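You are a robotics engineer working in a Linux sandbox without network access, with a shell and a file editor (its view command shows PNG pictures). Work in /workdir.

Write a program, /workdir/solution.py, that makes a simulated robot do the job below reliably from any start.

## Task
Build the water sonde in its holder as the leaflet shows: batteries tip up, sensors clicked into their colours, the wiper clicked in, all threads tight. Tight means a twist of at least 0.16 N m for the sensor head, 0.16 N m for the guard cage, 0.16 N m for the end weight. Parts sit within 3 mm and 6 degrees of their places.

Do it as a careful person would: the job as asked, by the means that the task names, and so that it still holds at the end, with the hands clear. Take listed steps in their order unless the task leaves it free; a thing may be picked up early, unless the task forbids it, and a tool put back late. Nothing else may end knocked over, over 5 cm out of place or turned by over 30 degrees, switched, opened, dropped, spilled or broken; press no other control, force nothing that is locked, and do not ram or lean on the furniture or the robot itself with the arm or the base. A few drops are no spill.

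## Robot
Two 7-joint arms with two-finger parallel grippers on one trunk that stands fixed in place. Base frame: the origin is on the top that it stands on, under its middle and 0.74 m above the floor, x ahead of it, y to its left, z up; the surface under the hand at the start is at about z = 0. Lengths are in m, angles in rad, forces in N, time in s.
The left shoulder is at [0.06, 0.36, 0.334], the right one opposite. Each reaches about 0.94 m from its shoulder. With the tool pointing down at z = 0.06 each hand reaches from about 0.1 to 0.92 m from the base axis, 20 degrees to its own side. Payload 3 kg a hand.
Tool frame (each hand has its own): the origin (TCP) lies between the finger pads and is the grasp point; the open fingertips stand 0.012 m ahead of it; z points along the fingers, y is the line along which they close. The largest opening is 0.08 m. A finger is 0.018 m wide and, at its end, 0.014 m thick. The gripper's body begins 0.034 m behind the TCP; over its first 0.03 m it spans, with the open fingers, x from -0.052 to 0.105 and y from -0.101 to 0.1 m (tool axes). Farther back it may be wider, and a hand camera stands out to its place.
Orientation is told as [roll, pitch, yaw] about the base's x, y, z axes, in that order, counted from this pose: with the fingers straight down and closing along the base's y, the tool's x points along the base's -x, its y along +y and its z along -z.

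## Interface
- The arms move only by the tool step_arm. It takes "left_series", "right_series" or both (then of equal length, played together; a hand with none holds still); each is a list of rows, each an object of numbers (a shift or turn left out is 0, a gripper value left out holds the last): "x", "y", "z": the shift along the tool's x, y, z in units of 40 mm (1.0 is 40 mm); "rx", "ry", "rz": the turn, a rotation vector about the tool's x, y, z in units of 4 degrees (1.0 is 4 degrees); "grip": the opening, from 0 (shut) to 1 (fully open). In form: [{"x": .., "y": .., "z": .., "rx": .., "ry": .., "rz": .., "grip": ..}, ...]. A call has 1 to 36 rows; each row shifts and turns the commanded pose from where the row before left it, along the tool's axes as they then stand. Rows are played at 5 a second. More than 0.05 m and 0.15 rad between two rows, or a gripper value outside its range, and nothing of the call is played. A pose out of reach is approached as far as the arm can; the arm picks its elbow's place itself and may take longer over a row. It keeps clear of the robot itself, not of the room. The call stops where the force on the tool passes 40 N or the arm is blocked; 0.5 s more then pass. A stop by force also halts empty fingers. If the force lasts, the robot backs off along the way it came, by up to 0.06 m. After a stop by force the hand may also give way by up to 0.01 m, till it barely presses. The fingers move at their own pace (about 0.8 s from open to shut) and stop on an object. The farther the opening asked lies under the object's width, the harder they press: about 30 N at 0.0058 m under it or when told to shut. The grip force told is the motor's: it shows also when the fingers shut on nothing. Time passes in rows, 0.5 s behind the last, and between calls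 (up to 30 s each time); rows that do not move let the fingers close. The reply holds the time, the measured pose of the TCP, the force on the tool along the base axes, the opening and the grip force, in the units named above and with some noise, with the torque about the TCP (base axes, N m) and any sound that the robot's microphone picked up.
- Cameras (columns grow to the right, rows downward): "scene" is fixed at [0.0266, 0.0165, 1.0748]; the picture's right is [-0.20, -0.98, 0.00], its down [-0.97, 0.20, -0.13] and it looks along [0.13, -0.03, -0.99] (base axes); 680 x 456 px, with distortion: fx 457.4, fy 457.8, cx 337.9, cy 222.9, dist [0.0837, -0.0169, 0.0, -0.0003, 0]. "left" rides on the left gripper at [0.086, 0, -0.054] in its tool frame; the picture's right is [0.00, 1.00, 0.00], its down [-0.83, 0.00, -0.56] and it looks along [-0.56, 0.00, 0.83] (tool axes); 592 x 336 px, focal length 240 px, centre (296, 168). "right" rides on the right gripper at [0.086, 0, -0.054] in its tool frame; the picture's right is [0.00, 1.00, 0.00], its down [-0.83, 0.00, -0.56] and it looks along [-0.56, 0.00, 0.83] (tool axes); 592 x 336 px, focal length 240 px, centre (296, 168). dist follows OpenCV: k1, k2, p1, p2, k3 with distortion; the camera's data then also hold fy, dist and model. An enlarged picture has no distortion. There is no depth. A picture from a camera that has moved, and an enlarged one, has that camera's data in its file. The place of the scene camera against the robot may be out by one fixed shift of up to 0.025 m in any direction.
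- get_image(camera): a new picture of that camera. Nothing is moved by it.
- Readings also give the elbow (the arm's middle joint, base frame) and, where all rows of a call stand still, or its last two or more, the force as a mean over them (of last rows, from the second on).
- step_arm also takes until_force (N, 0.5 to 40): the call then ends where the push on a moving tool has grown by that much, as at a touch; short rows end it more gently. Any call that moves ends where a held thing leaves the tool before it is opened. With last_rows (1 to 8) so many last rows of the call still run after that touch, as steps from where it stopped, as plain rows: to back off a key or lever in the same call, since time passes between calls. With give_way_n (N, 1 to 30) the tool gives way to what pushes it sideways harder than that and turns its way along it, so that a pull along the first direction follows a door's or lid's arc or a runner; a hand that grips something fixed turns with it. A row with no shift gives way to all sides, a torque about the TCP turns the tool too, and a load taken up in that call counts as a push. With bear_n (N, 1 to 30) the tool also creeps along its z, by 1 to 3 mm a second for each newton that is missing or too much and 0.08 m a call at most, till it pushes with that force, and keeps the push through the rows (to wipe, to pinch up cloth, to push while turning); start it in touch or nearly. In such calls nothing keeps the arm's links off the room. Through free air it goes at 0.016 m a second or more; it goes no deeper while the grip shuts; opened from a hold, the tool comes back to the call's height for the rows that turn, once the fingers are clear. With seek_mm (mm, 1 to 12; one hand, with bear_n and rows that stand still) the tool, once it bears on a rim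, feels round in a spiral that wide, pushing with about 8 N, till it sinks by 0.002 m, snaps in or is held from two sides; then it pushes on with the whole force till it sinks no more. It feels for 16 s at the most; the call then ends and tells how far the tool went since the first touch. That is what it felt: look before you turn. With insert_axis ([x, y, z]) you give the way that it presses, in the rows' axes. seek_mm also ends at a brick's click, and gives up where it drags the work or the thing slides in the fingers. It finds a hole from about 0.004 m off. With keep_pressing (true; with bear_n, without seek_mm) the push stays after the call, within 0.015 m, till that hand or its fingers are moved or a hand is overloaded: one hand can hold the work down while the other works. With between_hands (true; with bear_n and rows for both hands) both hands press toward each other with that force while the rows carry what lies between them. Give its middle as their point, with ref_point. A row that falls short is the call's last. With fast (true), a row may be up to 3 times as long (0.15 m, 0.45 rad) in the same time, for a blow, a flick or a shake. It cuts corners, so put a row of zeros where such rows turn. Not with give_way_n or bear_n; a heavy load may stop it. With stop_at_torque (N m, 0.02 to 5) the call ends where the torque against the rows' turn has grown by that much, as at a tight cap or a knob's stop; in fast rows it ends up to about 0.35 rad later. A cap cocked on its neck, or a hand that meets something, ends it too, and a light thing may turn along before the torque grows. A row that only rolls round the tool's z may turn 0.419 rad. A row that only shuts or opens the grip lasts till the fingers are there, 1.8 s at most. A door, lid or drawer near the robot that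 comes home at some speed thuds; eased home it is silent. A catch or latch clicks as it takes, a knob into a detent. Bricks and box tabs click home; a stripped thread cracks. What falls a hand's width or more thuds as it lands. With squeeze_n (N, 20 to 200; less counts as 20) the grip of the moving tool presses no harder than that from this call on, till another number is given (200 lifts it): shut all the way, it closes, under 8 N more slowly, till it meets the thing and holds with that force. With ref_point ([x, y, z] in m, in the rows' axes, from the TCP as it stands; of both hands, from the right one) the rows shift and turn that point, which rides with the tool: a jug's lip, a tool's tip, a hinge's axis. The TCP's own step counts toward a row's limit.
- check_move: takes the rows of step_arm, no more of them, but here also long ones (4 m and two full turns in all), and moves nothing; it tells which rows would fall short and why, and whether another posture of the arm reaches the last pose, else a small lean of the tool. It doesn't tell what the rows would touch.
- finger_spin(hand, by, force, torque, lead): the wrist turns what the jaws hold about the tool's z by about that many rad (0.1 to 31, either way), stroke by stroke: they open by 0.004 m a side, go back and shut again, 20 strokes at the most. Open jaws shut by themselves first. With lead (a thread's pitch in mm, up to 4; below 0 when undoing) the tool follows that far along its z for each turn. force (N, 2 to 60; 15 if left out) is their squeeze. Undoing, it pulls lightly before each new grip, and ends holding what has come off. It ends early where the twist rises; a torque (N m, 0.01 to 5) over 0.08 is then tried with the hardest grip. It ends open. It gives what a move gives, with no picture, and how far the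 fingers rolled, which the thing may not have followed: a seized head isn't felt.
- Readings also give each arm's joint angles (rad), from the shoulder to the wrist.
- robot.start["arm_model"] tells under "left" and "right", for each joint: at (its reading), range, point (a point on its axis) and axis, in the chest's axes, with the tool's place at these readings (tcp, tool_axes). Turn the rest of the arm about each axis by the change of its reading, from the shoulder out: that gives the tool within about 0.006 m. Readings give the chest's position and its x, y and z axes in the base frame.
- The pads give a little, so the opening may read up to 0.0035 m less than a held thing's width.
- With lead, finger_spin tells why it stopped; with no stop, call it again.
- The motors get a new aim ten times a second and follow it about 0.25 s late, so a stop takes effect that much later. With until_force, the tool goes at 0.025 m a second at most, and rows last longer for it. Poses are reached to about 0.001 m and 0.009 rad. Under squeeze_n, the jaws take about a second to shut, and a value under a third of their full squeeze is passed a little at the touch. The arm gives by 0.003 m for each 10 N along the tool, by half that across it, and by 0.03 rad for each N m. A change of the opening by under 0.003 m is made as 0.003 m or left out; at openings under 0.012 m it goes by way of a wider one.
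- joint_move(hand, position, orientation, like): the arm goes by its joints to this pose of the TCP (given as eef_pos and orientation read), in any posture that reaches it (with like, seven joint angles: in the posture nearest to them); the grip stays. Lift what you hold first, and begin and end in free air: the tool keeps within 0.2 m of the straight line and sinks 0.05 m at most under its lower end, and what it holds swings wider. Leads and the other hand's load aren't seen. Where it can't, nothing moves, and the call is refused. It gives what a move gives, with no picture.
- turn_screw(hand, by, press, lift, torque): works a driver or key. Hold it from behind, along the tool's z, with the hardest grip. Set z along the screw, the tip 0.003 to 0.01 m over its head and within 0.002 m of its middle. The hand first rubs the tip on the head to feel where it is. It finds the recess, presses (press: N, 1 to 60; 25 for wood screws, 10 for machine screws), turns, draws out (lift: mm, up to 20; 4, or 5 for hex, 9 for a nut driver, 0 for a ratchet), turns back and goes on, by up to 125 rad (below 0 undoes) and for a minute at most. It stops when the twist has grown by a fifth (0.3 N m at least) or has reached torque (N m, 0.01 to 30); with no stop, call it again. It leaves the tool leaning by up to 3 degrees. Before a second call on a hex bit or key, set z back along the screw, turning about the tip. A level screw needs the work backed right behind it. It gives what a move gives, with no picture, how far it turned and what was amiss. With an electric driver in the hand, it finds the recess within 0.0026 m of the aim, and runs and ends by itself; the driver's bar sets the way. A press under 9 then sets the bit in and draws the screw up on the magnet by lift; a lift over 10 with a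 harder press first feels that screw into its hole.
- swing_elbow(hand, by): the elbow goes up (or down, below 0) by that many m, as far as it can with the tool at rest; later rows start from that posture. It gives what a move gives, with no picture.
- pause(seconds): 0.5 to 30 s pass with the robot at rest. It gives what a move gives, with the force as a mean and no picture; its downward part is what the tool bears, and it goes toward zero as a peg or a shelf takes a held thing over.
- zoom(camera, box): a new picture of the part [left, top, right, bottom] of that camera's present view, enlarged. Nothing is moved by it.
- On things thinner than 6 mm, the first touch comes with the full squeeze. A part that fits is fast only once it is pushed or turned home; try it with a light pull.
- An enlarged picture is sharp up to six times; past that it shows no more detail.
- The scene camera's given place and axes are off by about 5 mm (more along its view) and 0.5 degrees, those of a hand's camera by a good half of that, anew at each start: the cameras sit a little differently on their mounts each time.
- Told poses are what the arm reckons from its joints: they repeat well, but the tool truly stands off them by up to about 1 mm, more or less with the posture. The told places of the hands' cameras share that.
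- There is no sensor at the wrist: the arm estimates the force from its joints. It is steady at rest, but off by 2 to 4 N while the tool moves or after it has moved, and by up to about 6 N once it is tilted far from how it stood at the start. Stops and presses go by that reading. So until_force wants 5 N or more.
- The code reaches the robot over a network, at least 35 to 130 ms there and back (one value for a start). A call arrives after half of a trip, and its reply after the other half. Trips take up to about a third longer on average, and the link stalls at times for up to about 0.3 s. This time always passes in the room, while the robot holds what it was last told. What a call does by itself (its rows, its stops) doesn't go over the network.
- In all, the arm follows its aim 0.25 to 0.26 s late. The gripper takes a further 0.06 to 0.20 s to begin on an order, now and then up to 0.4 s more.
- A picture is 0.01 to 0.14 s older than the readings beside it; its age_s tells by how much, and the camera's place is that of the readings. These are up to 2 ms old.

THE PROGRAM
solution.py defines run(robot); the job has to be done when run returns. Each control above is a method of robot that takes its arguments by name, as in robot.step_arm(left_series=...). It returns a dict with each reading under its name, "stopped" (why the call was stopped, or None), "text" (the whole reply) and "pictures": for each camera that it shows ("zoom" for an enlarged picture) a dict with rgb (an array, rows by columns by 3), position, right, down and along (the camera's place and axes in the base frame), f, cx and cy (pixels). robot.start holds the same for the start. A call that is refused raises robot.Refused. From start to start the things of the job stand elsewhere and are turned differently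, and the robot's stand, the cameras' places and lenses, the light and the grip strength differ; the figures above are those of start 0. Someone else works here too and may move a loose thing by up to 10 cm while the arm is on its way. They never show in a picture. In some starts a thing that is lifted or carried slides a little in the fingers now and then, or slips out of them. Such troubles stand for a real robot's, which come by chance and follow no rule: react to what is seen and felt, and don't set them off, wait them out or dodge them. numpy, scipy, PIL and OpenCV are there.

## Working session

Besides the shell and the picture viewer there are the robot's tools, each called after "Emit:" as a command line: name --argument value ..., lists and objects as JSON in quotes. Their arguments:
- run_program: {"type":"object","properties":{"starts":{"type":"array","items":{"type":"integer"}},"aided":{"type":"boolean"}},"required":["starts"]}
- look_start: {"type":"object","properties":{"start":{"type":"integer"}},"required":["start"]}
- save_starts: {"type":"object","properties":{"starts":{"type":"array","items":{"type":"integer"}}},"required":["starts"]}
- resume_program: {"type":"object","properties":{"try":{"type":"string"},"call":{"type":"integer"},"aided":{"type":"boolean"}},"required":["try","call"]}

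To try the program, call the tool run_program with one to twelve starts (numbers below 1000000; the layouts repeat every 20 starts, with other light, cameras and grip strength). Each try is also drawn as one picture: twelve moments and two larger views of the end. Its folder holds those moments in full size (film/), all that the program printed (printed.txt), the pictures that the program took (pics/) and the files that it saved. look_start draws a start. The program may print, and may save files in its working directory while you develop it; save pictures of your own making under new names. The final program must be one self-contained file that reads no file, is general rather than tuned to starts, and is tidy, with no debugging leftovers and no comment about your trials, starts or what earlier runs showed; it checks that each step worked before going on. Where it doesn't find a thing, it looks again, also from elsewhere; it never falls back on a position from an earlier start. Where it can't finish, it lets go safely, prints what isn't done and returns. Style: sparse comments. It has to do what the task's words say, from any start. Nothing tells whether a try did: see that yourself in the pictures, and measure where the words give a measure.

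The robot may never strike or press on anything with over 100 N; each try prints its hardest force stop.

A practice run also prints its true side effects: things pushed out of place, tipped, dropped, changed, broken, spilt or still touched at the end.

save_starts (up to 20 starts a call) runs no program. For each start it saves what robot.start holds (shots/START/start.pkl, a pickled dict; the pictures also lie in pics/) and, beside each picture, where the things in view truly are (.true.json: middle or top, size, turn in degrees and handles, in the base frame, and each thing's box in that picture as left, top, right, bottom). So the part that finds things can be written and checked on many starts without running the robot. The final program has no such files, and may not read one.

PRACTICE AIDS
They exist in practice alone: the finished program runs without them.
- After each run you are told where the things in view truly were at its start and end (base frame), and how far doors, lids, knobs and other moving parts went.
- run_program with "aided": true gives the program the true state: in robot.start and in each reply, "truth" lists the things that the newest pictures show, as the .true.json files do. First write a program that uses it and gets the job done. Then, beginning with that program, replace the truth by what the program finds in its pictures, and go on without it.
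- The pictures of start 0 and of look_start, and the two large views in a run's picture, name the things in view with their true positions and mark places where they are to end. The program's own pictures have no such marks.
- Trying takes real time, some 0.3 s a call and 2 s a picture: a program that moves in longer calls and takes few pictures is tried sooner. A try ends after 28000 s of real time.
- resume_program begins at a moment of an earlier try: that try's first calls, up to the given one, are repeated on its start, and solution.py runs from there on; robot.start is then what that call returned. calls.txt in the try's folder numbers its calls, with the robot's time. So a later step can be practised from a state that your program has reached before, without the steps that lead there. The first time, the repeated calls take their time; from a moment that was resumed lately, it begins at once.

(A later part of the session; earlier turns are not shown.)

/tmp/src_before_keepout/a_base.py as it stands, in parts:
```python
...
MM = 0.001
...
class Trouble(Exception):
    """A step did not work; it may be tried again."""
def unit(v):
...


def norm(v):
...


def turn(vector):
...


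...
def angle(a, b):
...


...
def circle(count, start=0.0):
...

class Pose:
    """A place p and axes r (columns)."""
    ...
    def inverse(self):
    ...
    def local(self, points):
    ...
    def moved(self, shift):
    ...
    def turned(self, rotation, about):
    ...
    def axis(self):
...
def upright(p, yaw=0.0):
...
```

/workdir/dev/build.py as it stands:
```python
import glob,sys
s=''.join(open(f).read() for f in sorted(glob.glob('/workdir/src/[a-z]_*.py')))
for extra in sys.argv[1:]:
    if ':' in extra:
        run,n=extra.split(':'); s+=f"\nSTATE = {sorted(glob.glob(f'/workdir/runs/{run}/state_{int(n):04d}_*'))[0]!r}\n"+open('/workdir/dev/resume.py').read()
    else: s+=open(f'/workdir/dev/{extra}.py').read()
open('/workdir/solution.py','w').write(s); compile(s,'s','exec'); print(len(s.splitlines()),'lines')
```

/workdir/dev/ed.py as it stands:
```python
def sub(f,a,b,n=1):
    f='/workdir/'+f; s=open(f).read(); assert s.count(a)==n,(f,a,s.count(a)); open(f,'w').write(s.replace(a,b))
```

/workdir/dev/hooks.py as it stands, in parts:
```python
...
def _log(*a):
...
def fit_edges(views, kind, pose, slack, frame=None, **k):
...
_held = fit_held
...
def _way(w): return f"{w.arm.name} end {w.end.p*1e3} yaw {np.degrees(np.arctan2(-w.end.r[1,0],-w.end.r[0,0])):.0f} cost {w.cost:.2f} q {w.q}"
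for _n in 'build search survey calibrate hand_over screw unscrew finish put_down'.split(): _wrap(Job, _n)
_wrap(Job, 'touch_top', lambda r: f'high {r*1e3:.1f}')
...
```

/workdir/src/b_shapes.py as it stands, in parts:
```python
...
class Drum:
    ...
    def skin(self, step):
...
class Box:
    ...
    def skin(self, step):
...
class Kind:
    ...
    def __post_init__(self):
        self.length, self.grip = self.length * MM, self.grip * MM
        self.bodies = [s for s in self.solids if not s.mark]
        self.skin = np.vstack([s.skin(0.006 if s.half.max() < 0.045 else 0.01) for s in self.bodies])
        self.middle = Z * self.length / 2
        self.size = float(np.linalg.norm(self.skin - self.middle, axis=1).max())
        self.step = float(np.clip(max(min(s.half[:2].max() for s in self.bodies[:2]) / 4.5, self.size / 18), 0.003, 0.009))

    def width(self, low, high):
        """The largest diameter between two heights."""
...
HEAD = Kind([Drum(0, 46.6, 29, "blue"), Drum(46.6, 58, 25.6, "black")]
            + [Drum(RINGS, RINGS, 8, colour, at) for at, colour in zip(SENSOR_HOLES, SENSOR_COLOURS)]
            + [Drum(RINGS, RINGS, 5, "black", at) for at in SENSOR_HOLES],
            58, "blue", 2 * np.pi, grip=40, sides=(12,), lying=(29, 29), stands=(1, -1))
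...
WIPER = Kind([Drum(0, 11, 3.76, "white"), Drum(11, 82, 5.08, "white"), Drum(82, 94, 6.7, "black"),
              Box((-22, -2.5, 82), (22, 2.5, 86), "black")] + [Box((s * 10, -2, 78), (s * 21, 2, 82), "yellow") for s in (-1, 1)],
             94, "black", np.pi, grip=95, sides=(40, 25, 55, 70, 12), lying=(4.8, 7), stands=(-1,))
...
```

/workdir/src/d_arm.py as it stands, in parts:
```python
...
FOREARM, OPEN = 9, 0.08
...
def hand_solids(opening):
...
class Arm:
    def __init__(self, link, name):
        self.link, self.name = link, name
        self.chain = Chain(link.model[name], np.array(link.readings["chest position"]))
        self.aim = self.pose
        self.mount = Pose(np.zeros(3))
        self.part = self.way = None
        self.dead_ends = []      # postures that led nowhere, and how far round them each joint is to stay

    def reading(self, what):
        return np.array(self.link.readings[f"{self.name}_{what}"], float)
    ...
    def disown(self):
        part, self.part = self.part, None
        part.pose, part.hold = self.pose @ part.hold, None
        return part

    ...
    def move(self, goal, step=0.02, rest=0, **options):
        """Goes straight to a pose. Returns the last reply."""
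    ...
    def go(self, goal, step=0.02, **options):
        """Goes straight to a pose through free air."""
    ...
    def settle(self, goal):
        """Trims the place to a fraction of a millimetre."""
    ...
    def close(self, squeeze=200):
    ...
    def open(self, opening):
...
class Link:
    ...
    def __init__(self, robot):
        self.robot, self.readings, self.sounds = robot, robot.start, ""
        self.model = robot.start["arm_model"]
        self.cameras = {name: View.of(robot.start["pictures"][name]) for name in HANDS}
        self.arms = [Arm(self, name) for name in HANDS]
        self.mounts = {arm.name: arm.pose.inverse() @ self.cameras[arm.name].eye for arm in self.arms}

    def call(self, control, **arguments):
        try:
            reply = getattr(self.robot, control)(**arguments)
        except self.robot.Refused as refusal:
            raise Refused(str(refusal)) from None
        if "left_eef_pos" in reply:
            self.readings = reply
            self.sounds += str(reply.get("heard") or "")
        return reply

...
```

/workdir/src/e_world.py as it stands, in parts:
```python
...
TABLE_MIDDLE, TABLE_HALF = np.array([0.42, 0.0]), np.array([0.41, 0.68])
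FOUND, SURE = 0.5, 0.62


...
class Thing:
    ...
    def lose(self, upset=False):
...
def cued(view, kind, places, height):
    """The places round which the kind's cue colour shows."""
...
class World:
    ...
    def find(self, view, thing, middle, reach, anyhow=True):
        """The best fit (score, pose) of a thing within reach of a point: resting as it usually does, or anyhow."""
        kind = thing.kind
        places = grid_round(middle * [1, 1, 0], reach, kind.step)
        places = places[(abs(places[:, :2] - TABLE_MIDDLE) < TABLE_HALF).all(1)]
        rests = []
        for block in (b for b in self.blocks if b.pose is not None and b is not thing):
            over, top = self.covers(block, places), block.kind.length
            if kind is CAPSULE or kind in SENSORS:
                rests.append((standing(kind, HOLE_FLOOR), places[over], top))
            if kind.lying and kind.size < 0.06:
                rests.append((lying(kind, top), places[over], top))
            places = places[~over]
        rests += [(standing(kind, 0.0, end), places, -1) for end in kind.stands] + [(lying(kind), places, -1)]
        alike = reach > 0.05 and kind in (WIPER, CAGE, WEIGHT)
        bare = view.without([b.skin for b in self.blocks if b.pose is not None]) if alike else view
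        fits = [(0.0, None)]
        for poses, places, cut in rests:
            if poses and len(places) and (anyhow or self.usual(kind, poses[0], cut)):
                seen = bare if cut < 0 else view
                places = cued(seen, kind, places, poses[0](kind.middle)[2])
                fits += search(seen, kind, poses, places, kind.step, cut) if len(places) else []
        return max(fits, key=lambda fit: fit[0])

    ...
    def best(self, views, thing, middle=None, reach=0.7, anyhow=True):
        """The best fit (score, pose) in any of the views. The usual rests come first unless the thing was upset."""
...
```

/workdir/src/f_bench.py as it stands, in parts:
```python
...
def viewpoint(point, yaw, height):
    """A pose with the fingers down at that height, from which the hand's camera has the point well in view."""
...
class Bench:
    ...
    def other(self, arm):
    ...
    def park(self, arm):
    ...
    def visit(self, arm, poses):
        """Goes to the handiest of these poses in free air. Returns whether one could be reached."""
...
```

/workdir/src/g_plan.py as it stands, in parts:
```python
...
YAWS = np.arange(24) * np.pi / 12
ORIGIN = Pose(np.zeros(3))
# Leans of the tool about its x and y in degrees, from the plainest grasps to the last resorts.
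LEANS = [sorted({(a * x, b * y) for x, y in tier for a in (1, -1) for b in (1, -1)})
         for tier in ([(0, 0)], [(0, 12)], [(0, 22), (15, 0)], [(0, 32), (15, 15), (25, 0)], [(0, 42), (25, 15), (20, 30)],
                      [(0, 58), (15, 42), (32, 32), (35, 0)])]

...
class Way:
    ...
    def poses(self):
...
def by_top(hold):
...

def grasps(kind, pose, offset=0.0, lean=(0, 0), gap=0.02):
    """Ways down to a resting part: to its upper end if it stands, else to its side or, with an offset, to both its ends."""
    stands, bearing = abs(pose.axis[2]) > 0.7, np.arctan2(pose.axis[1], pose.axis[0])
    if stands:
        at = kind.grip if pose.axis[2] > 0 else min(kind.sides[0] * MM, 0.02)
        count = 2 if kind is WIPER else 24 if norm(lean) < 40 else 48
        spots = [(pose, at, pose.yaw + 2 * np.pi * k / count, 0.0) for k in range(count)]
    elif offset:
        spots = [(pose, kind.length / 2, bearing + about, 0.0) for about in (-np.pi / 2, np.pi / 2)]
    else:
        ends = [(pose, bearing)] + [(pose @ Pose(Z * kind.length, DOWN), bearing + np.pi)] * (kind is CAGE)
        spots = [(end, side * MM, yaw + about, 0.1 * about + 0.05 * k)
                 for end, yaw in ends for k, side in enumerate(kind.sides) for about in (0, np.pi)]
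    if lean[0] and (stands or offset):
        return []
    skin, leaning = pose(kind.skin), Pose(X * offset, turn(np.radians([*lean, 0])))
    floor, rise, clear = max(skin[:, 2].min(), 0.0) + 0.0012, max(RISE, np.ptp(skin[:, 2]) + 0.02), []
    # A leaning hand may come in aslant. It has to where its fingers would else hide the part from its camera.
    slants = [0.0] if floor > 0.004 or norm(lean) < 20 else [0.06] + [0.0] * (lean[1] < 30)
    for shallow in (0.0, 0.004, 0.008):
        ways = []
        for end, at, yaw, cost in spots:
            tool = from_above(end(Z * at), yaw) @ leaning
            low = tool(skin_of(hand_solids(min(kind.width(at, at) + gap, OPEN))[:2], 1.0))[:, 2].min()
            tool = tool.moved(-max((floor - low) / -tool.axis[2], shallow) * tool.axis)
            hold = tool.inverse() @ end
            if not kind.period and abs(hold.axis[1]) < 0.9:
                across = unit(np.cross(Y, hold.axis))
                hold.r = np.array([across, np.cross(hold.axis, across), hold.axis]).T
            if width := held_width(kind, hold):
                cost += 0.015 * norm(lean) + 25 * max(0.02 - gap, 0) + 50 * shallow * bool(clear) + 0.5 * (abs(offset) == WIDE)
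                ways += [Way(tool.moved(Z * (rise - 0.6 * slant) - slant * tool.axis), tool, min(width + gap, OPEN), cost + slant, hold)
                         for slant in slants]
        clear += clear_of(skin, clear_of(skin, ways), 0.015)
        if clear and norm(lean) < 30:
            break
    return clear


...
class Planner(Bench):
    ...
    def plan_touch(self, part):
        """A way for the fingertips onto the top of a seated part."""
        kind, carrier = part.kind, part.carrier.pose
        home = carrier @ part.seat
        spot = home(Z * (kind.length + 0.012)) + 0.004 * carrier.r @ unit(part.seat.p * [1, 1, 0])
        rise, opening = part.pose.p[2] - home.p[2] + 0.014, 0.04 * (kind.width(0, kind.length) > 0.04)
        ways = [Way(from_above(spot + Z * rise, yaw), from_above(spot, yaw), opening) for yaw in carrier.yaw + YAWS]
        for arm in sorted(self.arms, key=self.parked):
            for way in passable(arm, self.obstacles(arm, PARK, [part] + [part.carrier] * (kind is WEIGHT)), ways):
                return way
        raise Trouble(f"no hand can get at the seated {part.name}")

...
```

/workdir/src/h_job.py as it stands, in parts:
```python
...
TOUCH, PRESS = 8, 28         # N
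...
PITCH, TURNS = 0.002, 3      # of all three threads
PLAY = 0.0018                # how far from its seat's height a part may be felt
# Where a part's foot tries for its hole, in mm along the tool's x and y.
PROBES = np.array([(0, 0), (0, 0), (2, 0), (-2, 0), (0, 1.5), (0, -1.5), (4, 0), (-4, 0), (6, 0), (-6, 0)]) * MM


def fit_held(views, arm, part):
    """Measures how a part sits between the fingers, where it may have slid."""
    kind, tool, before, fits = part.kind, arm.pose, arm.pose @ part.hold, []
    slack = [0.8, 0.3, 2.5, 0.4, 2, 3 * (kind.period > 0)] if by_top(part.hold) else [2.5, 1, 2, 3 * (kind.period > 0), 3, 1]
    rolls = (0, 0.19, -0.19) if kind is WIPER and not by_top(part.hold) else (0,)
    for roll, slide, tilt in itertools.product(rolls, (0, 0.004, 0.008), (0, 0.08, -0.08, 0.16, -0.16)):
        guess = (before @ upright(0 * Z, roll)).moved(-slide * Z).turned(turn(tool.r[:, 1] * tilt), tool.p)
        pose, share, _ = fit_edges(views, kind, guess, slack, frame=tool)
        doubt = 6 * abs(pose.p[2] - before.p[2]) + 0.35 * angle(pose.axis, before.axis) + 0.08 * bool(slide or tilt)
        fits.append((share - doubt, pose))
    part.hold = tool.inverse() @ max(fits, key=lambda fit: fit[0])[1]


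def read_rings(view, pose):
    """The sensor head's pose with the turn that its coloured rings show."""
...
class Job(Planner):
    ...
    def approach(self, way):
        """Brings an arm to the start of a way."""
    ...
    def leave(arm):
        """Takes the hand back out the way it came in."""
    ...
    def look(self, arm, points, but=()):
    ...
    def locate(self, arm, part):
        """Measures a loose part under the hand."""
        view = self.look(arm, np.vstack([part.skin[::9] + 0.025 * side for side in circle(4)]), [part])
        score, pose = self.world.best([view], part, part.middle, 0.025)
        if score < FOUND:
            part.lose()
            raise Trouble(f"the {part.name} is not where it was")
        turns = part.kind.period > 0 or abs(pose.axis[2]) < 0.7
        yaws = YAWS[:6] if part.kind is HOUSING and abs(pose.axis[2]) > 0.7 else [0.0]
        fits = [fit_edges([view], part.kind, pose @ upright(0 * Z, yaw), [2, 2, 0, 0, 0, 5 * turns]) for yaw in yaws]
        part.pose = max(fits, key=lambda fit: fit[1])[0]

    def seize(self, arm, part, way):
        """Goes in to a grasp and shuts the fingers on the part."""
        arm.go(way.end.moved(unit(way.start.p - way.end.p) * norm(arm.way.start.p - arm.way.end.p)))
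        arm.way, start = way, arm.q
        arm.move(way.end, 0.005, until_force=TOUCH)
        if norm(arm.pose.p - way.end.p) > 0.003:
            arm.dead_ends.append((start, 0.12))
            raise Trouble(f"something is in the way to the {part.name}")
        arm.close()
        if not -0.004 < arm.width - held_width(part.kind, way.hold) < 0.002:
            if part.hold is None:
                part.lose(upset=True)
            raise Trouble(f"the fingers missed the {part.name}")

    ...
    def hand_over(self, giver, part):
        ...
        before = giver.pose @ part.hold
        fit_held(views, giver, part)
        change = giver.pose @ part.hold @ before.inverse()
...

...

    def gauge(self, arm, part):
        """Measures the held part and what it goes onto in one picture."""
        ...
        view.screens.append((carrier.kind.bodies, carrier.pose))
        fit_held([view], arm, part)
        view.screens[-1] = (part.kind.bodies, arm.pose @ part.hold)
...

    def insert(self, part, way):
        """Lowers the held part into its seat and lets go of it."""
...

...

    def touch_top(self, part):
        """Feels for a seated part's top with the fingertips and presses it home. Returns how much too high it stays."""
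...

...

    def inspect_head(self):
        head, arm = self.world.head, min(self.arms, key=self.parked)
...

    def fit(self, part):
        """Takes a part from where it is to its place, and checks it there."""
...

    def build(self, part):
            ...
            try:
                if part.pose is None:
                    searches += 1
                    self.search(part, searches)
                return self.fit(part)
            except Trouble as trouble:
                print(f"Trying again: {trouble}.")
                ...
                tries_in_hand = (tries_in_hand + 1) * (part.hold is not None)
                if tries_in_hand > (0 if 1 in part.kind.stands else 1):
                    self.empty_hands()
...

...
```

View /workdir/v/m.png

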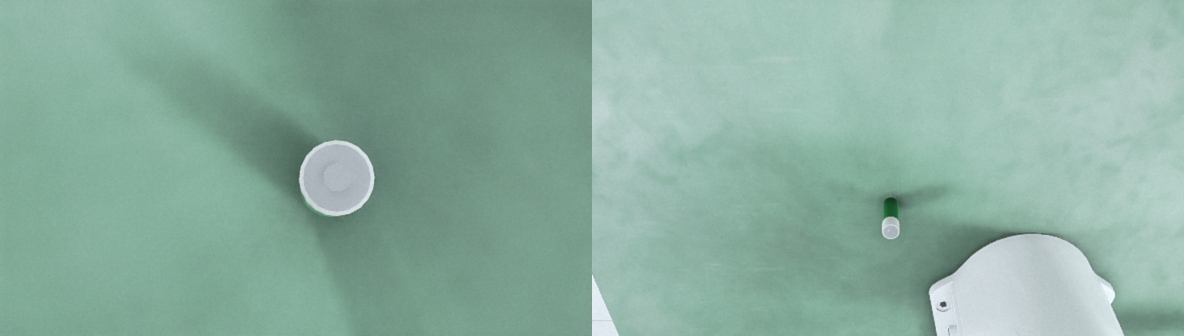

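```bash
cd /workdir && bash dev/lg.sh 034_start116 "build wiper" 48 210 REFUSED 2>/dev/null; echo; grep -n "TROUBLE" runs/034_start11[156]/log.txt runs/034_start102/log.txt | cut -c1-150; bash dev/lg.sh 034_start115 "build sensor head" 12 200 2>/dev/null;  bash dev/lg.sh 034_start116 "build sensor head" 12 200 2>/dev/null
```

```text
[450 738s] build wiper 
[450 738s] plan_pick wiper left end [ 297.7 -238.6 13.2] yaw -3 cost 0.52 q [ 1.2 0.6 -0. 1.8 0. 0.7 1.1](0.0, (0, 0), 0.02) 
[455 743s] best wiper 0.86 [ 259.2 -237. 4.8] up 0 
[455 743s] fit 73 wiper 0.66 moved [-0.8 0.1 0. ] err [ 1.4 0. -0.1] tilt 88.7/88 yaw 88/88 
[459 752s] hand_over left wiper 
[459 752s] plan_handover left wiper right end [387. 201. 222.1] yaw 146 cost 0.51 q [ 1.1 0.1 -0. 2.3 -0.1 0.3 -1.4] giver [-0.2 0.1 0.2 2.5 0.8 1.4 -2.7] 
[469 772s] held 75 wiper 0.43 0.46 15 hold [40.1 -0.7 7.7] d [ 0.2 -0.7 -0.7] deg [-10.9 1.3 -0.8] err [ 0.3 -0. 0.4] tilt 30.2/29 yaw -25/-30 
[481 794s] held 76 wiper 0.21 0.37 3 hold [14.8 1.5 92.8] d [14.8 1.5 -2.2] deg [-0.5 9. 4.2] err [-4.1 -6.7 1.8] tilt 9.0/0 yaw -123/-124 
[481 794s] fit 76 sensor head 0.66 moved [-0.2 -0.5 0. ] err [ 0.3 -0.3 0.4] tilt 0.0/0 yaw -119/-119 
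[483 798s] r 17 uf8} p [381. 50.6 281. ] F [-0.8 -1. 0.5] Mz 0.01 q7 -0.271 w 0.0125 g 39.8 row 8 TOUCH  
[483 798s] !! TROUBLE in insert : something is in the way of the wiper 
[487 801s] held 77 wiper 0.41 0.48 4 hold [14.9 1.5 93.3] d [ 0.1 -0. 0.6] deg [0. 0.1 0.3] err [-4.2 -7.2 -0.4] tilt 0.3/9 yaw -119/-120 
[487 801s] fit 77 sensor head 0.65 moved [ 0.2 -0.4 0. ] err [ 0.5 -0.7 0.4] tilt 0.0/0 yaw -119/-119 
[489 804s] r 16 uf8} p [380. 49.9 280.6] F [-1.3 -0.7 0.9] Mz -0.02 q7 -0.262 w 0.0125 g 39.9 row 8 TOUCH  
[489 804s] !! TROUBLE in insert : something is in the way of the wiper 
[490 805s] put_down 
[493 817s] r 33 uf6} p [ 560.2 -451. 94.4] F [ 0.8 -0.4 0.4] Mz 0.18 q7 -0.487 w 0.0125 g 40.0 row 33 TOUCH  
[495 820s] plan_pick wiper right end [ 560.1 -450.8 94.9] yaw 6 cost 0.47 q [-0.2 0.1 -0. 2.3 -0. 0.7 -0.3](0.0, (0, 0), 0.02) 
[499 823s] best wiper 0.00 
[499 823s] !! TROUBLE in fetch : the wiper is not where it was 
[499 823s] search wiper 
[502 826s] best wiper 0.81 [ 581.5 -438.3 4.8] up 0 
[502 826s] plan_pick wiper right end [ 544.7 -422.7 13.2] yaw 157 cost 0.58 q [-0.1 0.2 -0. 2.4 -0. 0.5 -2.9](0.0, (0, 0), 0.02) 
[506 833s] best wiper 0.73 [ 581.8 -436.7 4.8] up 0 
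[506 833s] fit 80 wiper 0.51 moved [-0.2 -0.2 0. ] err [-1. 0.6 -0.1] tilt 88.7/88 yaw -113/-113 
[510 842s] hand_over right wiper 
[510 842s] plan_handover right wiper left end [ 387. -201. 222.1] yaw -146 cost 0.51 q [ 1.1 0.1 -0. 2.3 -0.1 0.3 -1.4] giver [-0.2 0.1 0.2 2.5 0.8 1.4 -2.7] 
[520 859s] held 82 wiper 0.43 0.43 0 hold [41.9 0.6 7.3] d [ 1.9 0.6 -1.1] deg [-1.8 0.5 0.3] err [-0.4 -0.9 -0.6] tilt 29.1/28 yaw -144/-142 
[531 878s] held 83 wiper 0.31 0.37 1 hold [ 0.2 -0.2 94.7] d [ 0.2 -0.2 -0.3] deg [ 0. 0.1 -1.8] err [-0.5 -1.4 -0.5] tilt 0.3/1 yaw -118/-117 
[531 878s] fit 83 sensor head 0.65 moved [-0.6 1.2 0. ] err [-0.1 0.5 0.4] tilt 0.0/0 yaw -119/-119 
[534 883s] held 84 wiper 0.39 0.46 1 hold [ 0.4 -0.1 95.1] d [0.2 0.1 0.4] deg [-0. 0.1 -0. ] err [-0.2 -1.1 -0.2] tilt 0.3/1 yaw -118/-118 
[534 883s] fit 84 sensor head 0.73 moved [0.5 0.4 0. ] err [0.4 0.9 0.4] tilt 0.0/0 yaw -118/-119 
[537 887s] l 8 uf8} p [380.7 50.4 222.5] F [-0.6 -0.6 0.8] Mz -0.02 q7 -1.335 w 0.0125 g 39.9 row 6 TOUCH  l 
[539 887s] held 85 wiper 0.4 0.48 1 hold [ 0.7 -0.1 94.8] d [ 0.3 -0. -0.2] deg [ 0. 0.2 -0.5] err [-0. -1.1 -0.1] tilt 0.4/0 yaw -118/-117 
[539 887s] fit 85 sensor head 0.76 moved [-0.1 -0.2 0. ] err [0.3 0.7 0.4] tilt 0.0/0 yaw -118/-119 
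[550 903s] l 15 uf8} p [380.5 50.3 224.7] F [-1. -0.7 1.9] Mz 0.04 q7 -1.297 w 0.0 g 27.2 row 13 TOUCH  
[551 907s] l 12 uf28} p [380.8 49.9 223.5] F [-1.1 -1.3 1.4] Mz -0.01 q7 -1.299 w 0.0 g 27.0 row 12 TOUCH  snap 
[552 908s] touch_top wiper high 0.2 
[552 908s] build guard cage 
[552 908s] plan_pick guard cage right end [500.8 -5. 37. ] yaw 20 cost 1.05 q [ 0.2 0.4 0.5 2.2 -0.3 0.7 0.5](0.0, (0, 0), 0.02) 
[560 924s] best guard cage 0.69 [412.7 -36.7 29. ] up 0 
[560 924s] fit 86 guard cage 0.88 moved [ 0.4 -0.5 0. ] err [-0.5 -0.4 0. ] tilt 90.0/90 yaw 110/-160 
[564 933s] hand_over right guard cage 
[564 933s] plan_handover right guard cage left end [ 387.9 -202.3 219.3] yaw -89 cost 0.48 q [ 1.1 0.1 -0. 2.3 -0.1 0.2 -0.3] giver [-0.3 0.2 0.2 2.4 0.8 1.4 0.4] 
[574 950s] held 88 guard cage 0.64 0.64 0 hold [-10.3 0.5 7.6] d [-0.3 0.5 -0.4] deg [ 0. -0.3 0.6] err [-0.3 0.9 0.4] tilt 29.1/29 yaw -55/-55 
[586 970s] held 89 guard cage 0.78 0.78 0 hold [ 0. -0.6 93.7] d [ 0. -0.6 -0.3] deg [ 0.2 -0.1 -0. ] err [-0. 0.5 1.2] tilt 0.2/0 yaw -88/-58 
[586 970s] fit 89 sensor head 0.60 moved [-0.8 -0.6 0. ] err [-0.5 0.2 0.4] tilt 0.0/0 yaw -119/-119 
[589 975s] held 90 guard cage 0.75 0.75 0 hold [ 0.1 -0.4 94. ] d [0.1 0.2 0.3] deg [-0.1 0. -0. ] err [-0.4 0.8 0.6] tilt 0.1/0 yaw -89/-59 

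runs/034_start111/log.txt:64:[159 254s] !! TROUBLE in insert : the battery housing does not go in
runs/034_start111/log.txt:81:[212 306s] !! TROUBLE in insert : the battery housing does not go in
runs/034_start111/log.txt:98:[261 355s] !! TROUBLE in insert : the battery housing does not go in
runs/034_start111/log.txt:115:[318 411s] !! TROUBLE in insert : the battery housing does not go in
runs/034_start111/log.txt:205:[552 831s] !! TROUBLE in plan_pick : no hand can get at the red sensor
runs/034_start111/log.txt:221:[580 881s] !! TROUBLE in plan_pick : no hand can get at the red sensor
runs/034_start111/log.txt:239:[610 961s] !! TROUBLE in plan_pick : no hand can get at the red sensor
runs/034_start111/log.txt:282:[717 1155s] !! TROUBLE in fetch : the guard cage is not where it was
runs/034_start115/log.txt:123:[258 445s] !! TROUBLE in fetch : the fingers missed the sensor head
runs/034_start116/log.txt:115:[251 386s] !! TROUBLE in fetch : the fingers missed the sensor head
runs/034_start116/log.txt:198:[483 798s] !! TROUBLE in insert : something is in the way of the wiper
runs/034_start116/log.txt:202:[489 804s] !! TROUBLE in insert : something is in the way of the wiper
runs/034_start116/log.txt:207:[499 823s] !! TROUBLE in fetch : the wiper is not where it was
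runs/034_start102/log.txt:38:[98 155s] !! TROUBLE in plan_pick : no hand can get at the end weight
runs/034_start102/log.txt:55:[120 220s] !! TROUBLE in plan_pick : no hand can get at the end weight
runs/034_start102/log.txt:67:[146 264s] !! TROUBLE in plan_pick : no hand can get at the end weight
runs/034_start102/log.txt:80:[169 310s] !! TROUBLE in plan_pick : no hand can get at the end weight
runs/034_start102/log.txt:93:[195 356s] !! TROUBLE in plan_pick : no hand can get at the end weight
runs/034_start102/log.txt:99:[203 376s] !! TROUBLE in fetch : the battery left the right hand
runs/034_start102/log.txt:111:[243 450s] !! TROUBLE in plan_pick : no hand can get at the end weight
runs/034_start102/log.txt:234:[540 1012s] !! TROUBLE in fetch : the guard cage left the right hand
runs/034_start102/log.txt:251:[592 1108s] !! TROUBLE in screw : the guard cage has its plain end down
[251 431s] build sensor head 
[251 431s] plan_pick sensor head left end [ 138.4 -135.3 40. ] yaw -179 cost 0.36 q [ 0.4 0.4 0.9 2.4 -0.5 0.6 -1.4](0.0, (0, 0), 0.02) 
[255 437s] best sensor head 0.87 [ 141.2 -133.8 0. ] up 1 
[255 437s] fit 48 sensor head 0.84 moved [-0.5 -0.1 0. ] err [-0.3 0.1 -0. ] tilt 0.0/0 yaw 141/142 
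[257 443s] l 20 uf8} p [ 140.7 -134.6 39.5] F [-0.1 0. 0.1] Mz 0.11 q7 -1.066 w 0.0778 g 0.0 row 20 TOUCH  
[258 445s] !! TROUBLE in fetch : the fingers missed the sensor head 
[260 448s] search sensor head 
[268 465s] best sensor head 0.89 [ 136.4 -223.5 0. ] up 1 
[268 465s] plan_pick sensor head left end [ 136.4 -223.5 40. ] yaw -112 cost 0.72 q [ 1.3 0.4 0.1 2.2 0.2 0.4 -0.7](0.0, (0, -12), 0.02) 
[276 484s] best sensor head 0.76 [ 136.4 -222.1 0. ] up 1 
[276 484s] fit 50 sensor head 0.84 moved [-0.4 0.5 0. ] err [-1. 0.4 -0. ] tilt 0.0/0 yaw 142/142 
[284 498s] held 51 sensor head 0.65 0.65 0 hold [ 7.8 -0.4 40.5] d [-0.5 -0.4 1.4] deg [-0.1 0.1 -0.2] err [-0.2 -1. 0.2] tilt 0.1/0 yaw -166/-165 
[244 374s] build sensor head 
[244 374s] plan_pick sensor head right end [228.4 10. 40. ] yaw 115 cost 0.04 q [ 1.1 -0. -0. 2.7 -0. 0.5 -0.9](0.0, (0, 0), 0.02) 
[248 379s] best sensor head 0.87 [224.2 11.4 0. ] up 1 
[248 379s] fit 55 sensor head 0.82 moved [ 0.9 -0.7 0. ] err [ 0. -0.3 0. ] tilt 0.0/0 yaw -64/-64 
[251 386s] !! TROUBLE in fetch : the fingers missed the sensor head 
[253 390s] search sensor head 
[260 405s] best sensor head 0.88 [242.1 108.9 0. ] up 1 
[260 405s] plan_pick sensor head right end [242.1 108.9 40. ] yaw 100 cost 0.18 q [ 1.2 0.2 -0. 2.4 -0. 0.5 -0.5](0.0, (0, 0), 0.02) 
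[268 422s] best sensor head 0.85 [242.1 108.9 0. ] up 1 
[268 422s] fit 57 sensor head 0.83 moved [ 0.6 -0.3 0. ] err [-0.3 -0.5 0. ] tilt 0.0/0 yaw -63/-64 
[276 436s] held 58 sensor head 0.82 0.82 0 hold [-0.5 0.2 40.4] d [-0.5 0.2 0.4] deg [ 0.1 -0.1 0.3] err [-0.5 0.2 -0.3] tilt 0.4/0 yaw -119/-120 
[276 436s] fit 58 battery housing 0.71 moved [ 0.2 -0.1 0. ] err [0.1 0. 0. ] tilt 0.0/0 yaw 1/90 
```

```bash
cd /workdir && cp -r src /tmp/src_034 && python3 - <<'E'
import sys; sys.path.insert(0,'dev')
from ed import sub
# --- skewed grasps
sub('src/g_plan.py','''# Leans of the tool about its x and y in degrees, from the plainest grasps to the last resorts.
LEANS = [sorted({(a * x, b * y) for x, y in tier for a in (1, -1) for b in (1, -1)})
         for tier in ([(0, 0)], [(0, 12)], [(0, 22), (15, 0)], [(0, 32), (15, 15), (25, 0)], [(0, 42), (25, 15), (20, 30)],
                      [(0, 58), (15, 42), (32, 32), (35, 0)])]''',
'''# Leans of the tool about its x and y, and its skew to a lying rod, in degrees; from the plainest grasps to the last resorts.
LEANS = [sorted({(a * x, b * y, c * skew) for x, y, skew in tier for a, b, c in itertools.product((1, -1), repeat=3)})
         for tier in ([(0, 0, 0)], [(0, 12, 0)], [(0, 22, 0), (15, 0, 0)], [(0, 32, 0), (15, 15, 0), (25, 0, 0), (0, 0, 25)],
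                      [(0, 42, 0), (25, 15, 0), (20, 30, 0), (0, 0, 50), (0, 22, 35)],
                      [(0, 58, 0), (15, 42, 0), (32, 32, 0), (35, 0, 0), (15, 30, 50), (0, 45, 55)])]''')
sub('src/g_plan.py','''def grasps(kind, pose, offset=0.0, lean=(0, 0), gap=0.02):
    """Ways down to a resting part: to its upper end if it stands, else to its side or, with an offset, to both its ends."""
    stands, bearing = abs(pose.axis[2]) > 0.7, np.arctan2(pose.axis[1], pose.axis[0])
''','''def grasps(kind, pose, offset=0.0, lean=(0, 0, 0), gap=0.02):
    """Ways down to a resting part: to its upper end if it stands, else to its side or, with an offset, to both its ends.

    A rod that is taken at a skew swings into line as the fingers shut.
    """
    stands, bearing = abs(pose.axis[2]) > 0.7, np.arctan2(pose.axis[1], pose.axis[0])
    lean, skew = lean[:2], np.radians(lean[2])
    if (lean[0] or skew) and (stands or offset) or skew and not kind.slim:
        return []
''')
sub('src/g_plan.py','''        spots = [(end, side * MM, yaw + about, 0.1 * about + 0.05 * k)
                 for end, yaw in ends for k, side in enumerate(kind.sides) for about in (0, np.pi)]
    if lean[0] and (stands or offset):
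        return []
''','''        spots = [(end.turned(turn(Z * skew), end(Z * side * MM)), side * MM, yaw + skew + about, 0.1 * about + 0.05 * k + abs(skew))
                 for end, yaw in ends for k, side in enumerate(kind.sides) for about in (0, np.pi)]
''')
sub('src/g_plan.py','''    slants = [0.0] if floor''','''    spare = gap + 0.026 * np.tan(abs(skew))
    slants = [0.0] if floor''')
sub('src/g_plan.py','hand_solids(min(kind.width(at, at) + gap, OPEN))','hand_solids(min(kind.width(at, at) + spare, OPEN))')
sub('src/g_plan.py','tool, min(width + gap, OPEN), cost + slant, hold)','tool, min(width + spare, OPEN), cost + slant, hold)')
sub('src/g_plan.py','''    skin, leaning = pose(kind.skin), Pose(X * offset, turn(np.radians([*lean, 0])))''','''    skin, leaning = pose(kind.skin), Pose(X * offset, turn(np.radians([*lean, 0])))''')
sub('src/g_plan.py','rise, opening = part.pose.p[2] - home.p[2] + 0.014, 0.04 * (kind.width(0, kind.length) > 0.04)','rise, opening = part.pose.p[2] - home.p[2] + 0.014, 0.0 if kind.slim else 0.04')
sub('src/b_shapes.py','''        self.middle = Z * self.length / 2
''','''        self.middle, self.slim = Z * self.length / 2, self.width(0, self.length) < 0.02
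''')
# --- close looks need no cue colour
sub('src/e_world.py','''                places = cued(seen, kind, places, poses[0](kind.middle)[2])
''','''                places = cued(seen, kind, places, poses[0](kind.middle)[2]) if reach > NEARBY else places
''')
sub('src/e_world.py','FOUND, SURE = 0.5, 0.62','FOUND, SURE = 0.5, 0.62\nNEARBY = 0.025')
sub('src/h_job.py','''        view = self.look(arm, np.vstack([part.skin[::9] + 0.025 * side for side in circle(4)]), [part])
        score, pose = self.world.best([view], part, part.middle, 0.025)
        if score < FOUND:
''','''        view = self.look(arm, np.vstack([part.skin[::9] + NEARBY * side for side in circle(4)]), [part])
        score, pose = self.world.best([view], part, part.middle, NEARBY)
        if score < FOUND:
            arm.dead_ends.append((arm.q, 0.12))
''')
# --- in-hand fits
sub('src/h_job.py','''# Where a part's foot tries for its hole, in mm along the tool's x and y.
PROBES = np.array([(0, 0), (0, 0), (2, 0), (-2, 0), (0, 1.5), (0, -1.5), (4, 0), (-4, 0), (6, 0), (-6, 0)]) * MM


def fit_held(views, arm, part):
    """Measures how a part sits between the fingers, where it may have slid."""
    kind, tool, before, fits = part.kind, arm.pose, arm.pose @ part.hold, []
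    slack = [0.8, 0.3, 2.5, 0.4, 2, 3 * (kind.period > 0)] if by_top(part.hold) else [2.5, 1, 2, 3 * (kind.period > 0), 3, 1]
    rolls = (0, 0.19, -0.19) if kind is WIPER and not by_top(part.hold) else (0,)
''','''# Where a part's foot tries for its hole: mm along the tool's x and y, and degrees of turn.
PROBES = [(0, 0, 0), (0, 0, 0), (2, 0, 0), (-2, 0, 0), (0, 1.5, 0), (0, -1.5, 0)]
FAR_PROBES = PROBES + [(x, 0, 0) for x in (4, -4, 6, -6)]
SQUARE_PROBES = PROBES[:2] + [(0, 0, yaw) for yaw in (2, -2, 4, -4)] + PROBES[2:]


def fit_held(views, arm, grasped):
    """Measures how a part sits between the fingers, where it may have slid since it was grasped."""
    kind, tool, before, fits = arm.part.kind, arm.pose, arm.pose @ grasped, []
    slack = [0.8, 0.3, 2.5, 0.4, 2, 0] if by_top(grasped) else [2.5, 1, 2, 3 * (kind.period > 0), 3, 1]
    rolls = (0, 0.19, -0.19) if kind is WIPER and not by_top(grasped) else (0,)
''')
sub('src/h_job.py','''        fits.append((share - doubt, pose))
    part.hold = tool.inverse() @ max(''','''        doubt += 0.3 * any(norm(tool(hold.p) - pose.p) < 0.004 for hold in arm.failed_holds)
        fits.append((share - doubt, pose))
    arm.part.hold = tool.inverse() @ max(''')
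sub('src/h_job.py','fit_held(views, giver, part)','fit_held(views, giver, part.hold)')
sub('src/d_arm.py','''        self.dead_ends = []      # postures that led nowhere, and how far round them each joint is to stay
''','''        self.dead_ends = []      # postures that led nowhere, and how far round them each joint is to stay
        self.failed_holds = []   # measurements of the held part by which it did not go in
''')
sub('src/d_arm.py','''        part, self.part = self.part, None
''','''        part, self.part, self.failed_holds = self.part, None, []
''')
sub('src/h_job.py','''    def gauge(self, arm, part):''','''    def gauge(self, arm, part, grasped):''')
sub('src/h_job.py','fit_held([view], arm, part)','fit_held([view], arm, grasped)')
s=open('src/h_job.py').read(); a=s.index('    def insert('); b=s.index('    def touch_top(')
s=s[:a]+'''    def lower(self, arm, part, way):
        """Feels for the seat with the held part. Returns whether it went in."""
        carrier, threaded = part.carrier, part.joint == "thread"
        mouth = carrier.kind.length - way.seat.p[2]
        early = (way.end @ way.hold).p[2] - (carrier.pose @ way.seat).p[2]
        entered = PITCH * TURNS + 0.003 if threaded else mouth - 0.004

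        def tool(height, outward=0.0, yaw=0.0):
            place = way.seat.moved(Z * height + outward * unit(way.seat.p * [1, 1, 0])) @ upright(0 * Z, np.radians(yaw))
            return carrier.pose @ place @ part.hold.inverse()

        def height(hold=None):
            return carrier.pose.local((arm.pose @ (hold or part.hold)).p)[2] - way.seat.p[2]

        self.gauge(arm, part, way.hold)
        arm.go(tool(height(), 0.003))
        if arm.move(tool(mouth + 0.005, 0.003), 0.005, until_force=TOUCH)["stopped"] and height() > mouth + 0.012:
            return False
        for x, y, yaw in PROBES if threaded else FAR_PROBES if part.kind.slim else SQUARE_PROBES:
            if x == y == yaw == 0:
                self.gauge(arm, part, way.hold)
            aside = arm.pose.r @ [x, y, 0] * MM
            over = tool(max(height(), mouth + 0.004), yaw=yaw).moved(aside)
            arm.move(over)
            arm.settle(over)
            arm.move(tool(early - 0.002, yaw=yaw).moved(aside), 0.0025, until_force=TOUCH)
            # A slim part falls if it is let go on the rim, so it has to be in whether it has slid or not.
            if height() < entered and (threaded or height(way.hold) < entered):
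                return True
            arm.move(arm.aim.moved(Z * 0.005))
        return False

    def insert(self, part, way):
        """Lowers the held part into its seat and lets go of it."""
        arm = self.approach(way)
        if not self.lower(arm, part, way):
            arm.failed_holds.append(part.hold)
            part.hold = way.hold
            raise Trouble(f"the {part.name} does not go in")
        arm.disown().seat, part.turned = way.seat, False
        arm.open(way.opening)
        self.leave(arm)

'''+s[b:]
a=s.index('    def inspect_head('); b=s.index('    def fit(self, part)')
s=s[:a]+'''    def look_at(self, part, pose):
        """A close view of a place in the sonde where the part would have this pose."""
        arm, top = min(self.arms, key=self.parked), pose(Z * part.kind.length)
        self.park(self.other(arm))
        if not self.visit(arm, [viewpoint(top, yaw, top[2] + 0.09) for yaw in YAWS[::3]]):
            raise Trouble(f"the {part.name} cannot be looked at")
        return self.look(arm, np.vstack([pose(part.kind.skin) + 0.005 * side for side in circle(4)]), [part])

    def inspect_head(self):
        head = self.world.head
        view = self.look_at(head, head.pose)
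        head.pose = fit_edges([view], HEAD, read_rings(view, head.pose), [1.5, 1.5, 0, 0, 0, 4])[0]
        head.seat = head.carrier.pose.inverse() @ head.pose

    def find_on_thread(self, part):
        """Looks whether a threaded part that was lost at the sonde rests on top of it. If askew, it is to be lifted off."""
        seat = Pose(part.seats[0] * MM)
        home = part.carrier.pose @ seat.moved(Z * PITCH * TURNS)
        if part.joint == "thread" and part.lost_at is not None and norm((part.lost_at - home.p)[:2]) < 0.03:
            view = self.look_at(part, home)
            fits = [fit_edges([view], part.kind, home.moved(shift), [4, 4, 4, 6, 6, 0], reach=4) for shift in [0 * Z, *circle(6) * 0.006]]
            pose, share, _ = max(fits, key=lambda fit: fit[1])
            if share > 0.5:
                part.pose, part.seat = pose, seat
                part.misfit = norm((pose.p - home.p)[:2]) > 0.002 or angle(pose.axis, Z) > 0.06
                part.turned &= not part.misfit

'''+s[b:]
open('src/h_job.py','w').write(s)
sub('src/h_job.py','''                if part.pose is None:
                    searches += 1
''','''                if part.pose is None:
                    self.find_on_thread(part)
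                if part.pose is None:
                    searches += 1
''')
sub('src/h_job.py','if tries_in_hand > (0 if 1 in part.kind.stands else 1):','if tries_in_hand > (2 if part.kind.slim else 1):')
sub('src/h_job.py','''        if norm(arm.pose.p - way.end.p) > 0.003:
            raise Trouble(f"something is in the way to the {part.name}")
        first''','''        if norm(arm.pose.p - way.end.p) > 0.003:
            part.lose(upset=True)
            raise Trouble(f"the {part.name} sits askew")
        first''')
sub('src/d_arm.py','''        self.robot, self.readings, self.sounds = robot, robot.start, ""''','''        self.robot, self.readings = robot, robot.start''')
sub('src/d_arm.py','''            self.sounds += str(reply.get("heard") or "")
''','')
sub('dev/hooks.py','''def fit_held(views, arm, part):
    _S['quiet'] = [0]; b = part.hold
    try: _held(views, arm, part)''','''def fit_held(views, arm, b):
    _S['quiet'] = [0]; part = arm.part
    try: _held(views, arm, b)''')
sub('dev/hooks.py',"'build search survey calibrate hand_over screw unscrew finish put_down'","'build search survey calibrate hand_over screw unscrew finish put_down find_on_thread'")
E
sed -n '/^def grasps/,/^def takings/p' src/g_plan.py; cat dev/load.py dev/resume.py; python3 dev/build.py hooks; time python3 dev/p2.py 17
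```

```text
def grasps(kind, pose, offset=0.0, lean=(0, 0, 0), gap=0.02):
    """Ways down to a resting part: to its upper end if it stands, else to its side or, with an offset, to both its ends.

    A rod that is taken at a skew swings into line as the fingers shut.
    """
    stands, bearing = abs(pose.axis[2]) > 0.7, np.arctan2(pose.axis[1], pose.axis[0])
    lean, skew = lean[:2], np.radians(lean[2])
    if (lean[0] or skew) and (stands or offset) or skew and not kind.slim:
        return []
    if stands:
        at = kind.grip if pose.axis[2] > 0 else min(kind.sides[0] * MM, 0.02)
        count = 2 if kind is WIPER else 24 if norm(lean) < 40 else 48
        spots = [(pose, at, pose.yaw + 2 * np.pi * k / count, 0.0) for k in range(count)]
    elif offset:
        spots = [(pose, kind.length / 2, bearing + about, 0.0) for about in (-np.pi / 2, np.pi / 2)]
    else:
        ends = [(pose, bearing)] + [(pose @ Pose(Z * kind.length, DOWN), bearing + np.pi)] * (kind is CAGE)
        spots = [(end.turned(turn(Z * skew), end(Z * side * MM)), side * MM, yaw + skew + about, 0.1 * about + 0.05 * k + abs(skew))
                 for end, yaw in ends for k, side in enumerate(kind.sides) for about in (0, np.pi)]
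    skin, leaning = pose(kind.skin), Pose(X * offset, turn(np.radians([*lean, 0])))
    floor, rise, clear = max(skin[:, 2].min(), 0.0) + 0.0012, max(RISE, np.ptp(skin[:, 2]) + 0.02), []
    # A leaning hand may come in aslant. It has to where its fingers would else hide the part from its camera.
    spare = gap + 0.026 * np.tan(abs(skew))
    slants = [0.0] if floor > 0.004 or norm(lean) < 20 else [0.06] + [0.0] * (lean[1] < 30)
    for shallow in (0.0, 0.004, 0.008):
        ways = []
        for end, at, yaw, cost in spots:
            tool = from_above(end(Z * at), yaw) @ leaning
            low = tool(skin_of(hand_solids(min(kind.width(at, at) + spare, OPEN))[:2], 1.0))[:, 2].min()
            tool = tool.moved(-max((floor - low) / -tool.axis[2], shallow) * tool.axis)
            hold = tool.inverse() @ end
            if not kind.period and abs(hold.axis[1]) < 0.9:
                across = unit(np.cross(Y, hold.axis))
                hold.r = np.array([across, np.cross(hold.axis, across), hold.axis]).T
            if width := held_width(kind, hold):
                cost += 0.015 * norm(lean) + 25 * max(0.02 - gap, 0) + 50 * shallow * bool(clear) + 0.5 * (abs(offset) == WIDE)
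                ways += [Way(tool.moved(Z * (rise - 0.6 * slant) - slant * tool.axis), tool, min(width + spare, OPEN), cost + slant, hold)
                         for slant in slants]
        clear += clear_of(skin, clear_of(skin, ways), 0.015)
        if clear and norm(lean) < 30:
            break
    return clear


def takings(kind, hold, offset=0.0):
import pickle,time,glob,sys
for f in sorted(glob.glob('/workdir/src/[a-z]_*.py')): exec(compile(open(f).read(),f,'exec'))
np.set_printoptions(precision=2,suppress=True,linewidth=160)
def sheet(ims,cols=3,sc=1,name='m'):
    H=max(i.shape[0] for i in ims);W=max(i.shape[1] for i in ims)
    o=np.zeros((-(-len(ims)//cols)*H,cols*W,3),'u1')
    for k,i in enumerate(ims): o[k//cols*H:k//cols*H+i.shape[0],k%cols*W:k%cols*W+i.shape[1]]=i
    cv2.imwrite(f'/workdir/v/{name}.png',cv2.resize(o,None,fx=sc,fy=sc,interpolation=cv2.INTER_AREA))
def draw(im,view,kind,pose,col=(0,0,255),r=12):
    pts,_=outline(view,kind,pose)
    for p in view.project(pose(pts)): cv2.circle(im,tuple((p*16).astype(int).tolist()),r,col,-1,cv2.LINE_AA,4)
def classes(v):
    cols=np.array([(90,140,90),(0,0,0),(220,220,220),(255,60,0),(0,255,0),(0,0,255),(0,255,255),(0,140,255)])
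    return ((v.odds[:-1].T/255.)@cols).reshape(*v.rgb.shape).astype('u1')

# ================= dev resume =================
def _resume(robot):
    job = _load(STATE)
    try: (EXPERIMENT if 'EXPERIMENT' in globals() else Job.assemble)(job)
    except Trouble as t: print('Stopped', t)
    if 'EXPERIMENT' not in globals(): job.finish(); print([p.name for p in job.world.parts if not p.built])
_run = _resume
2115 lines
17 {'wiper': 3.3} MOVE wiper(0, 22, 35)[0.51 0.45] bat:l0.0/0.0 dry:r0.2/0.0 bat:l1.0(0, -12, 0)/0.8 bat:r0.6/0.5 bat:r0.5/0.5 bat:r0.9/0.9 sen:r0.0/0.0 r5.3 red:l0.6/-0.2 yel:l0.2/-0.1 gre:l0.1/0.1 whi:l0.2/0.1 wip:l0.6>z0.22,0.5/0.4 gua:l0.9>z0.21,0.3/0.0 r5.3 end:r0.6/0.6 r5.3 sim 454s cpu 33
real	0m33.860s
user	0m33.544s
sys	0m0.301s
```

```bash
cd /workdir && python3 - <<'E'
import sys; sys.path.insert(0,'dev')
from ed import sub
sub('src/g_plan.py','''    # A leaning hand may come in aslant. It has to where its fingers would else hide the part from its camera.
    spare = gap + 0.026 * np.tan(abs(skew))
''','''    spare = gap + 0.026 * np.tan(abs(skew))
    # A leaning hand may come in aslant. It has to where its fingers would else hide the part from its camera.
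''')
E
cat > dev/x_drop.py <<'E'

# ================= dev: injected drops =================
_D = dict(plan=None)
def _drop_plan(job):
    if _D['plan'] is None:
        rng = np.random.default_rng(int(job.link.robot.start['pictures']['left']['rgb'].astype(int).sum()))
        names = ['battery housing', 'drying capsule', 'battery', 'sensor head', 'red sensor', 'white sensor', 'wiper', 'guard cage', 'end weight']
        _D['plan'] = {n: (rng.choice(WHEN), rng.uniform(0.02, 0.09)) for n in rng.choice(names, COUNT, replace=False)}
        _log('DROP PLAN', _D['plan']); print('drops', {str(k): str(v[0]) for k, v in _D['plan'].items()})
    return _D['plan']
def _drop(arm, when):
    p = _drop_plan(_S['job']).get(arm.part.name) if arm.part else None
    if p and p[0] == when:
        del _D['plan'][arm.part.name]
        if when == 'lift': arm.move(arm.aim.moved(Z * p[1]), 0.012)
        _log('DROP', arm.part.name, when, arm.pose.p * 1e3)
        arm.link.call('step_arm', **{arm.name + '_series': [{'grip': min(1, (arm.width + 0.006) / OPEN)}, {'x': 0.0}, {'x': 0.0}]})
        arm.close()
_leave = Job.leave
def _l(arm):
    if arm.way is not None and arm.way.hold is not None and arm.way.seat is None: _drop(arm, 'lift')
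    _leave(arm)
Job.leave = staticmethod(_l)
_swing = Arm.swing_to
def _sw(self, q, halvings=4):
    if self.part and _drop_plan(_S['job']).get(self.part.name, [0])[0] == 'carry':
        _swing(self, self.q + (q - self.q) * _D['plan'][self.part.name][1] * 8, halvings); _drop(self, 'carry')
    _swing(self, q, halvings)
Arm.swing_to = _sw
_gauge = Job.gauge
def _g(self, arm, part, hold): _drop(arm, 'over'); _gauge(self, arm, part, hold)
Job.gauge = _g
WHEN, COUNT = ['lift', 'lift', 'lift', 'carry', 'carry', 'over'], 3
E
python3 dev/build.py hooks
```

```text
2115 lines
```

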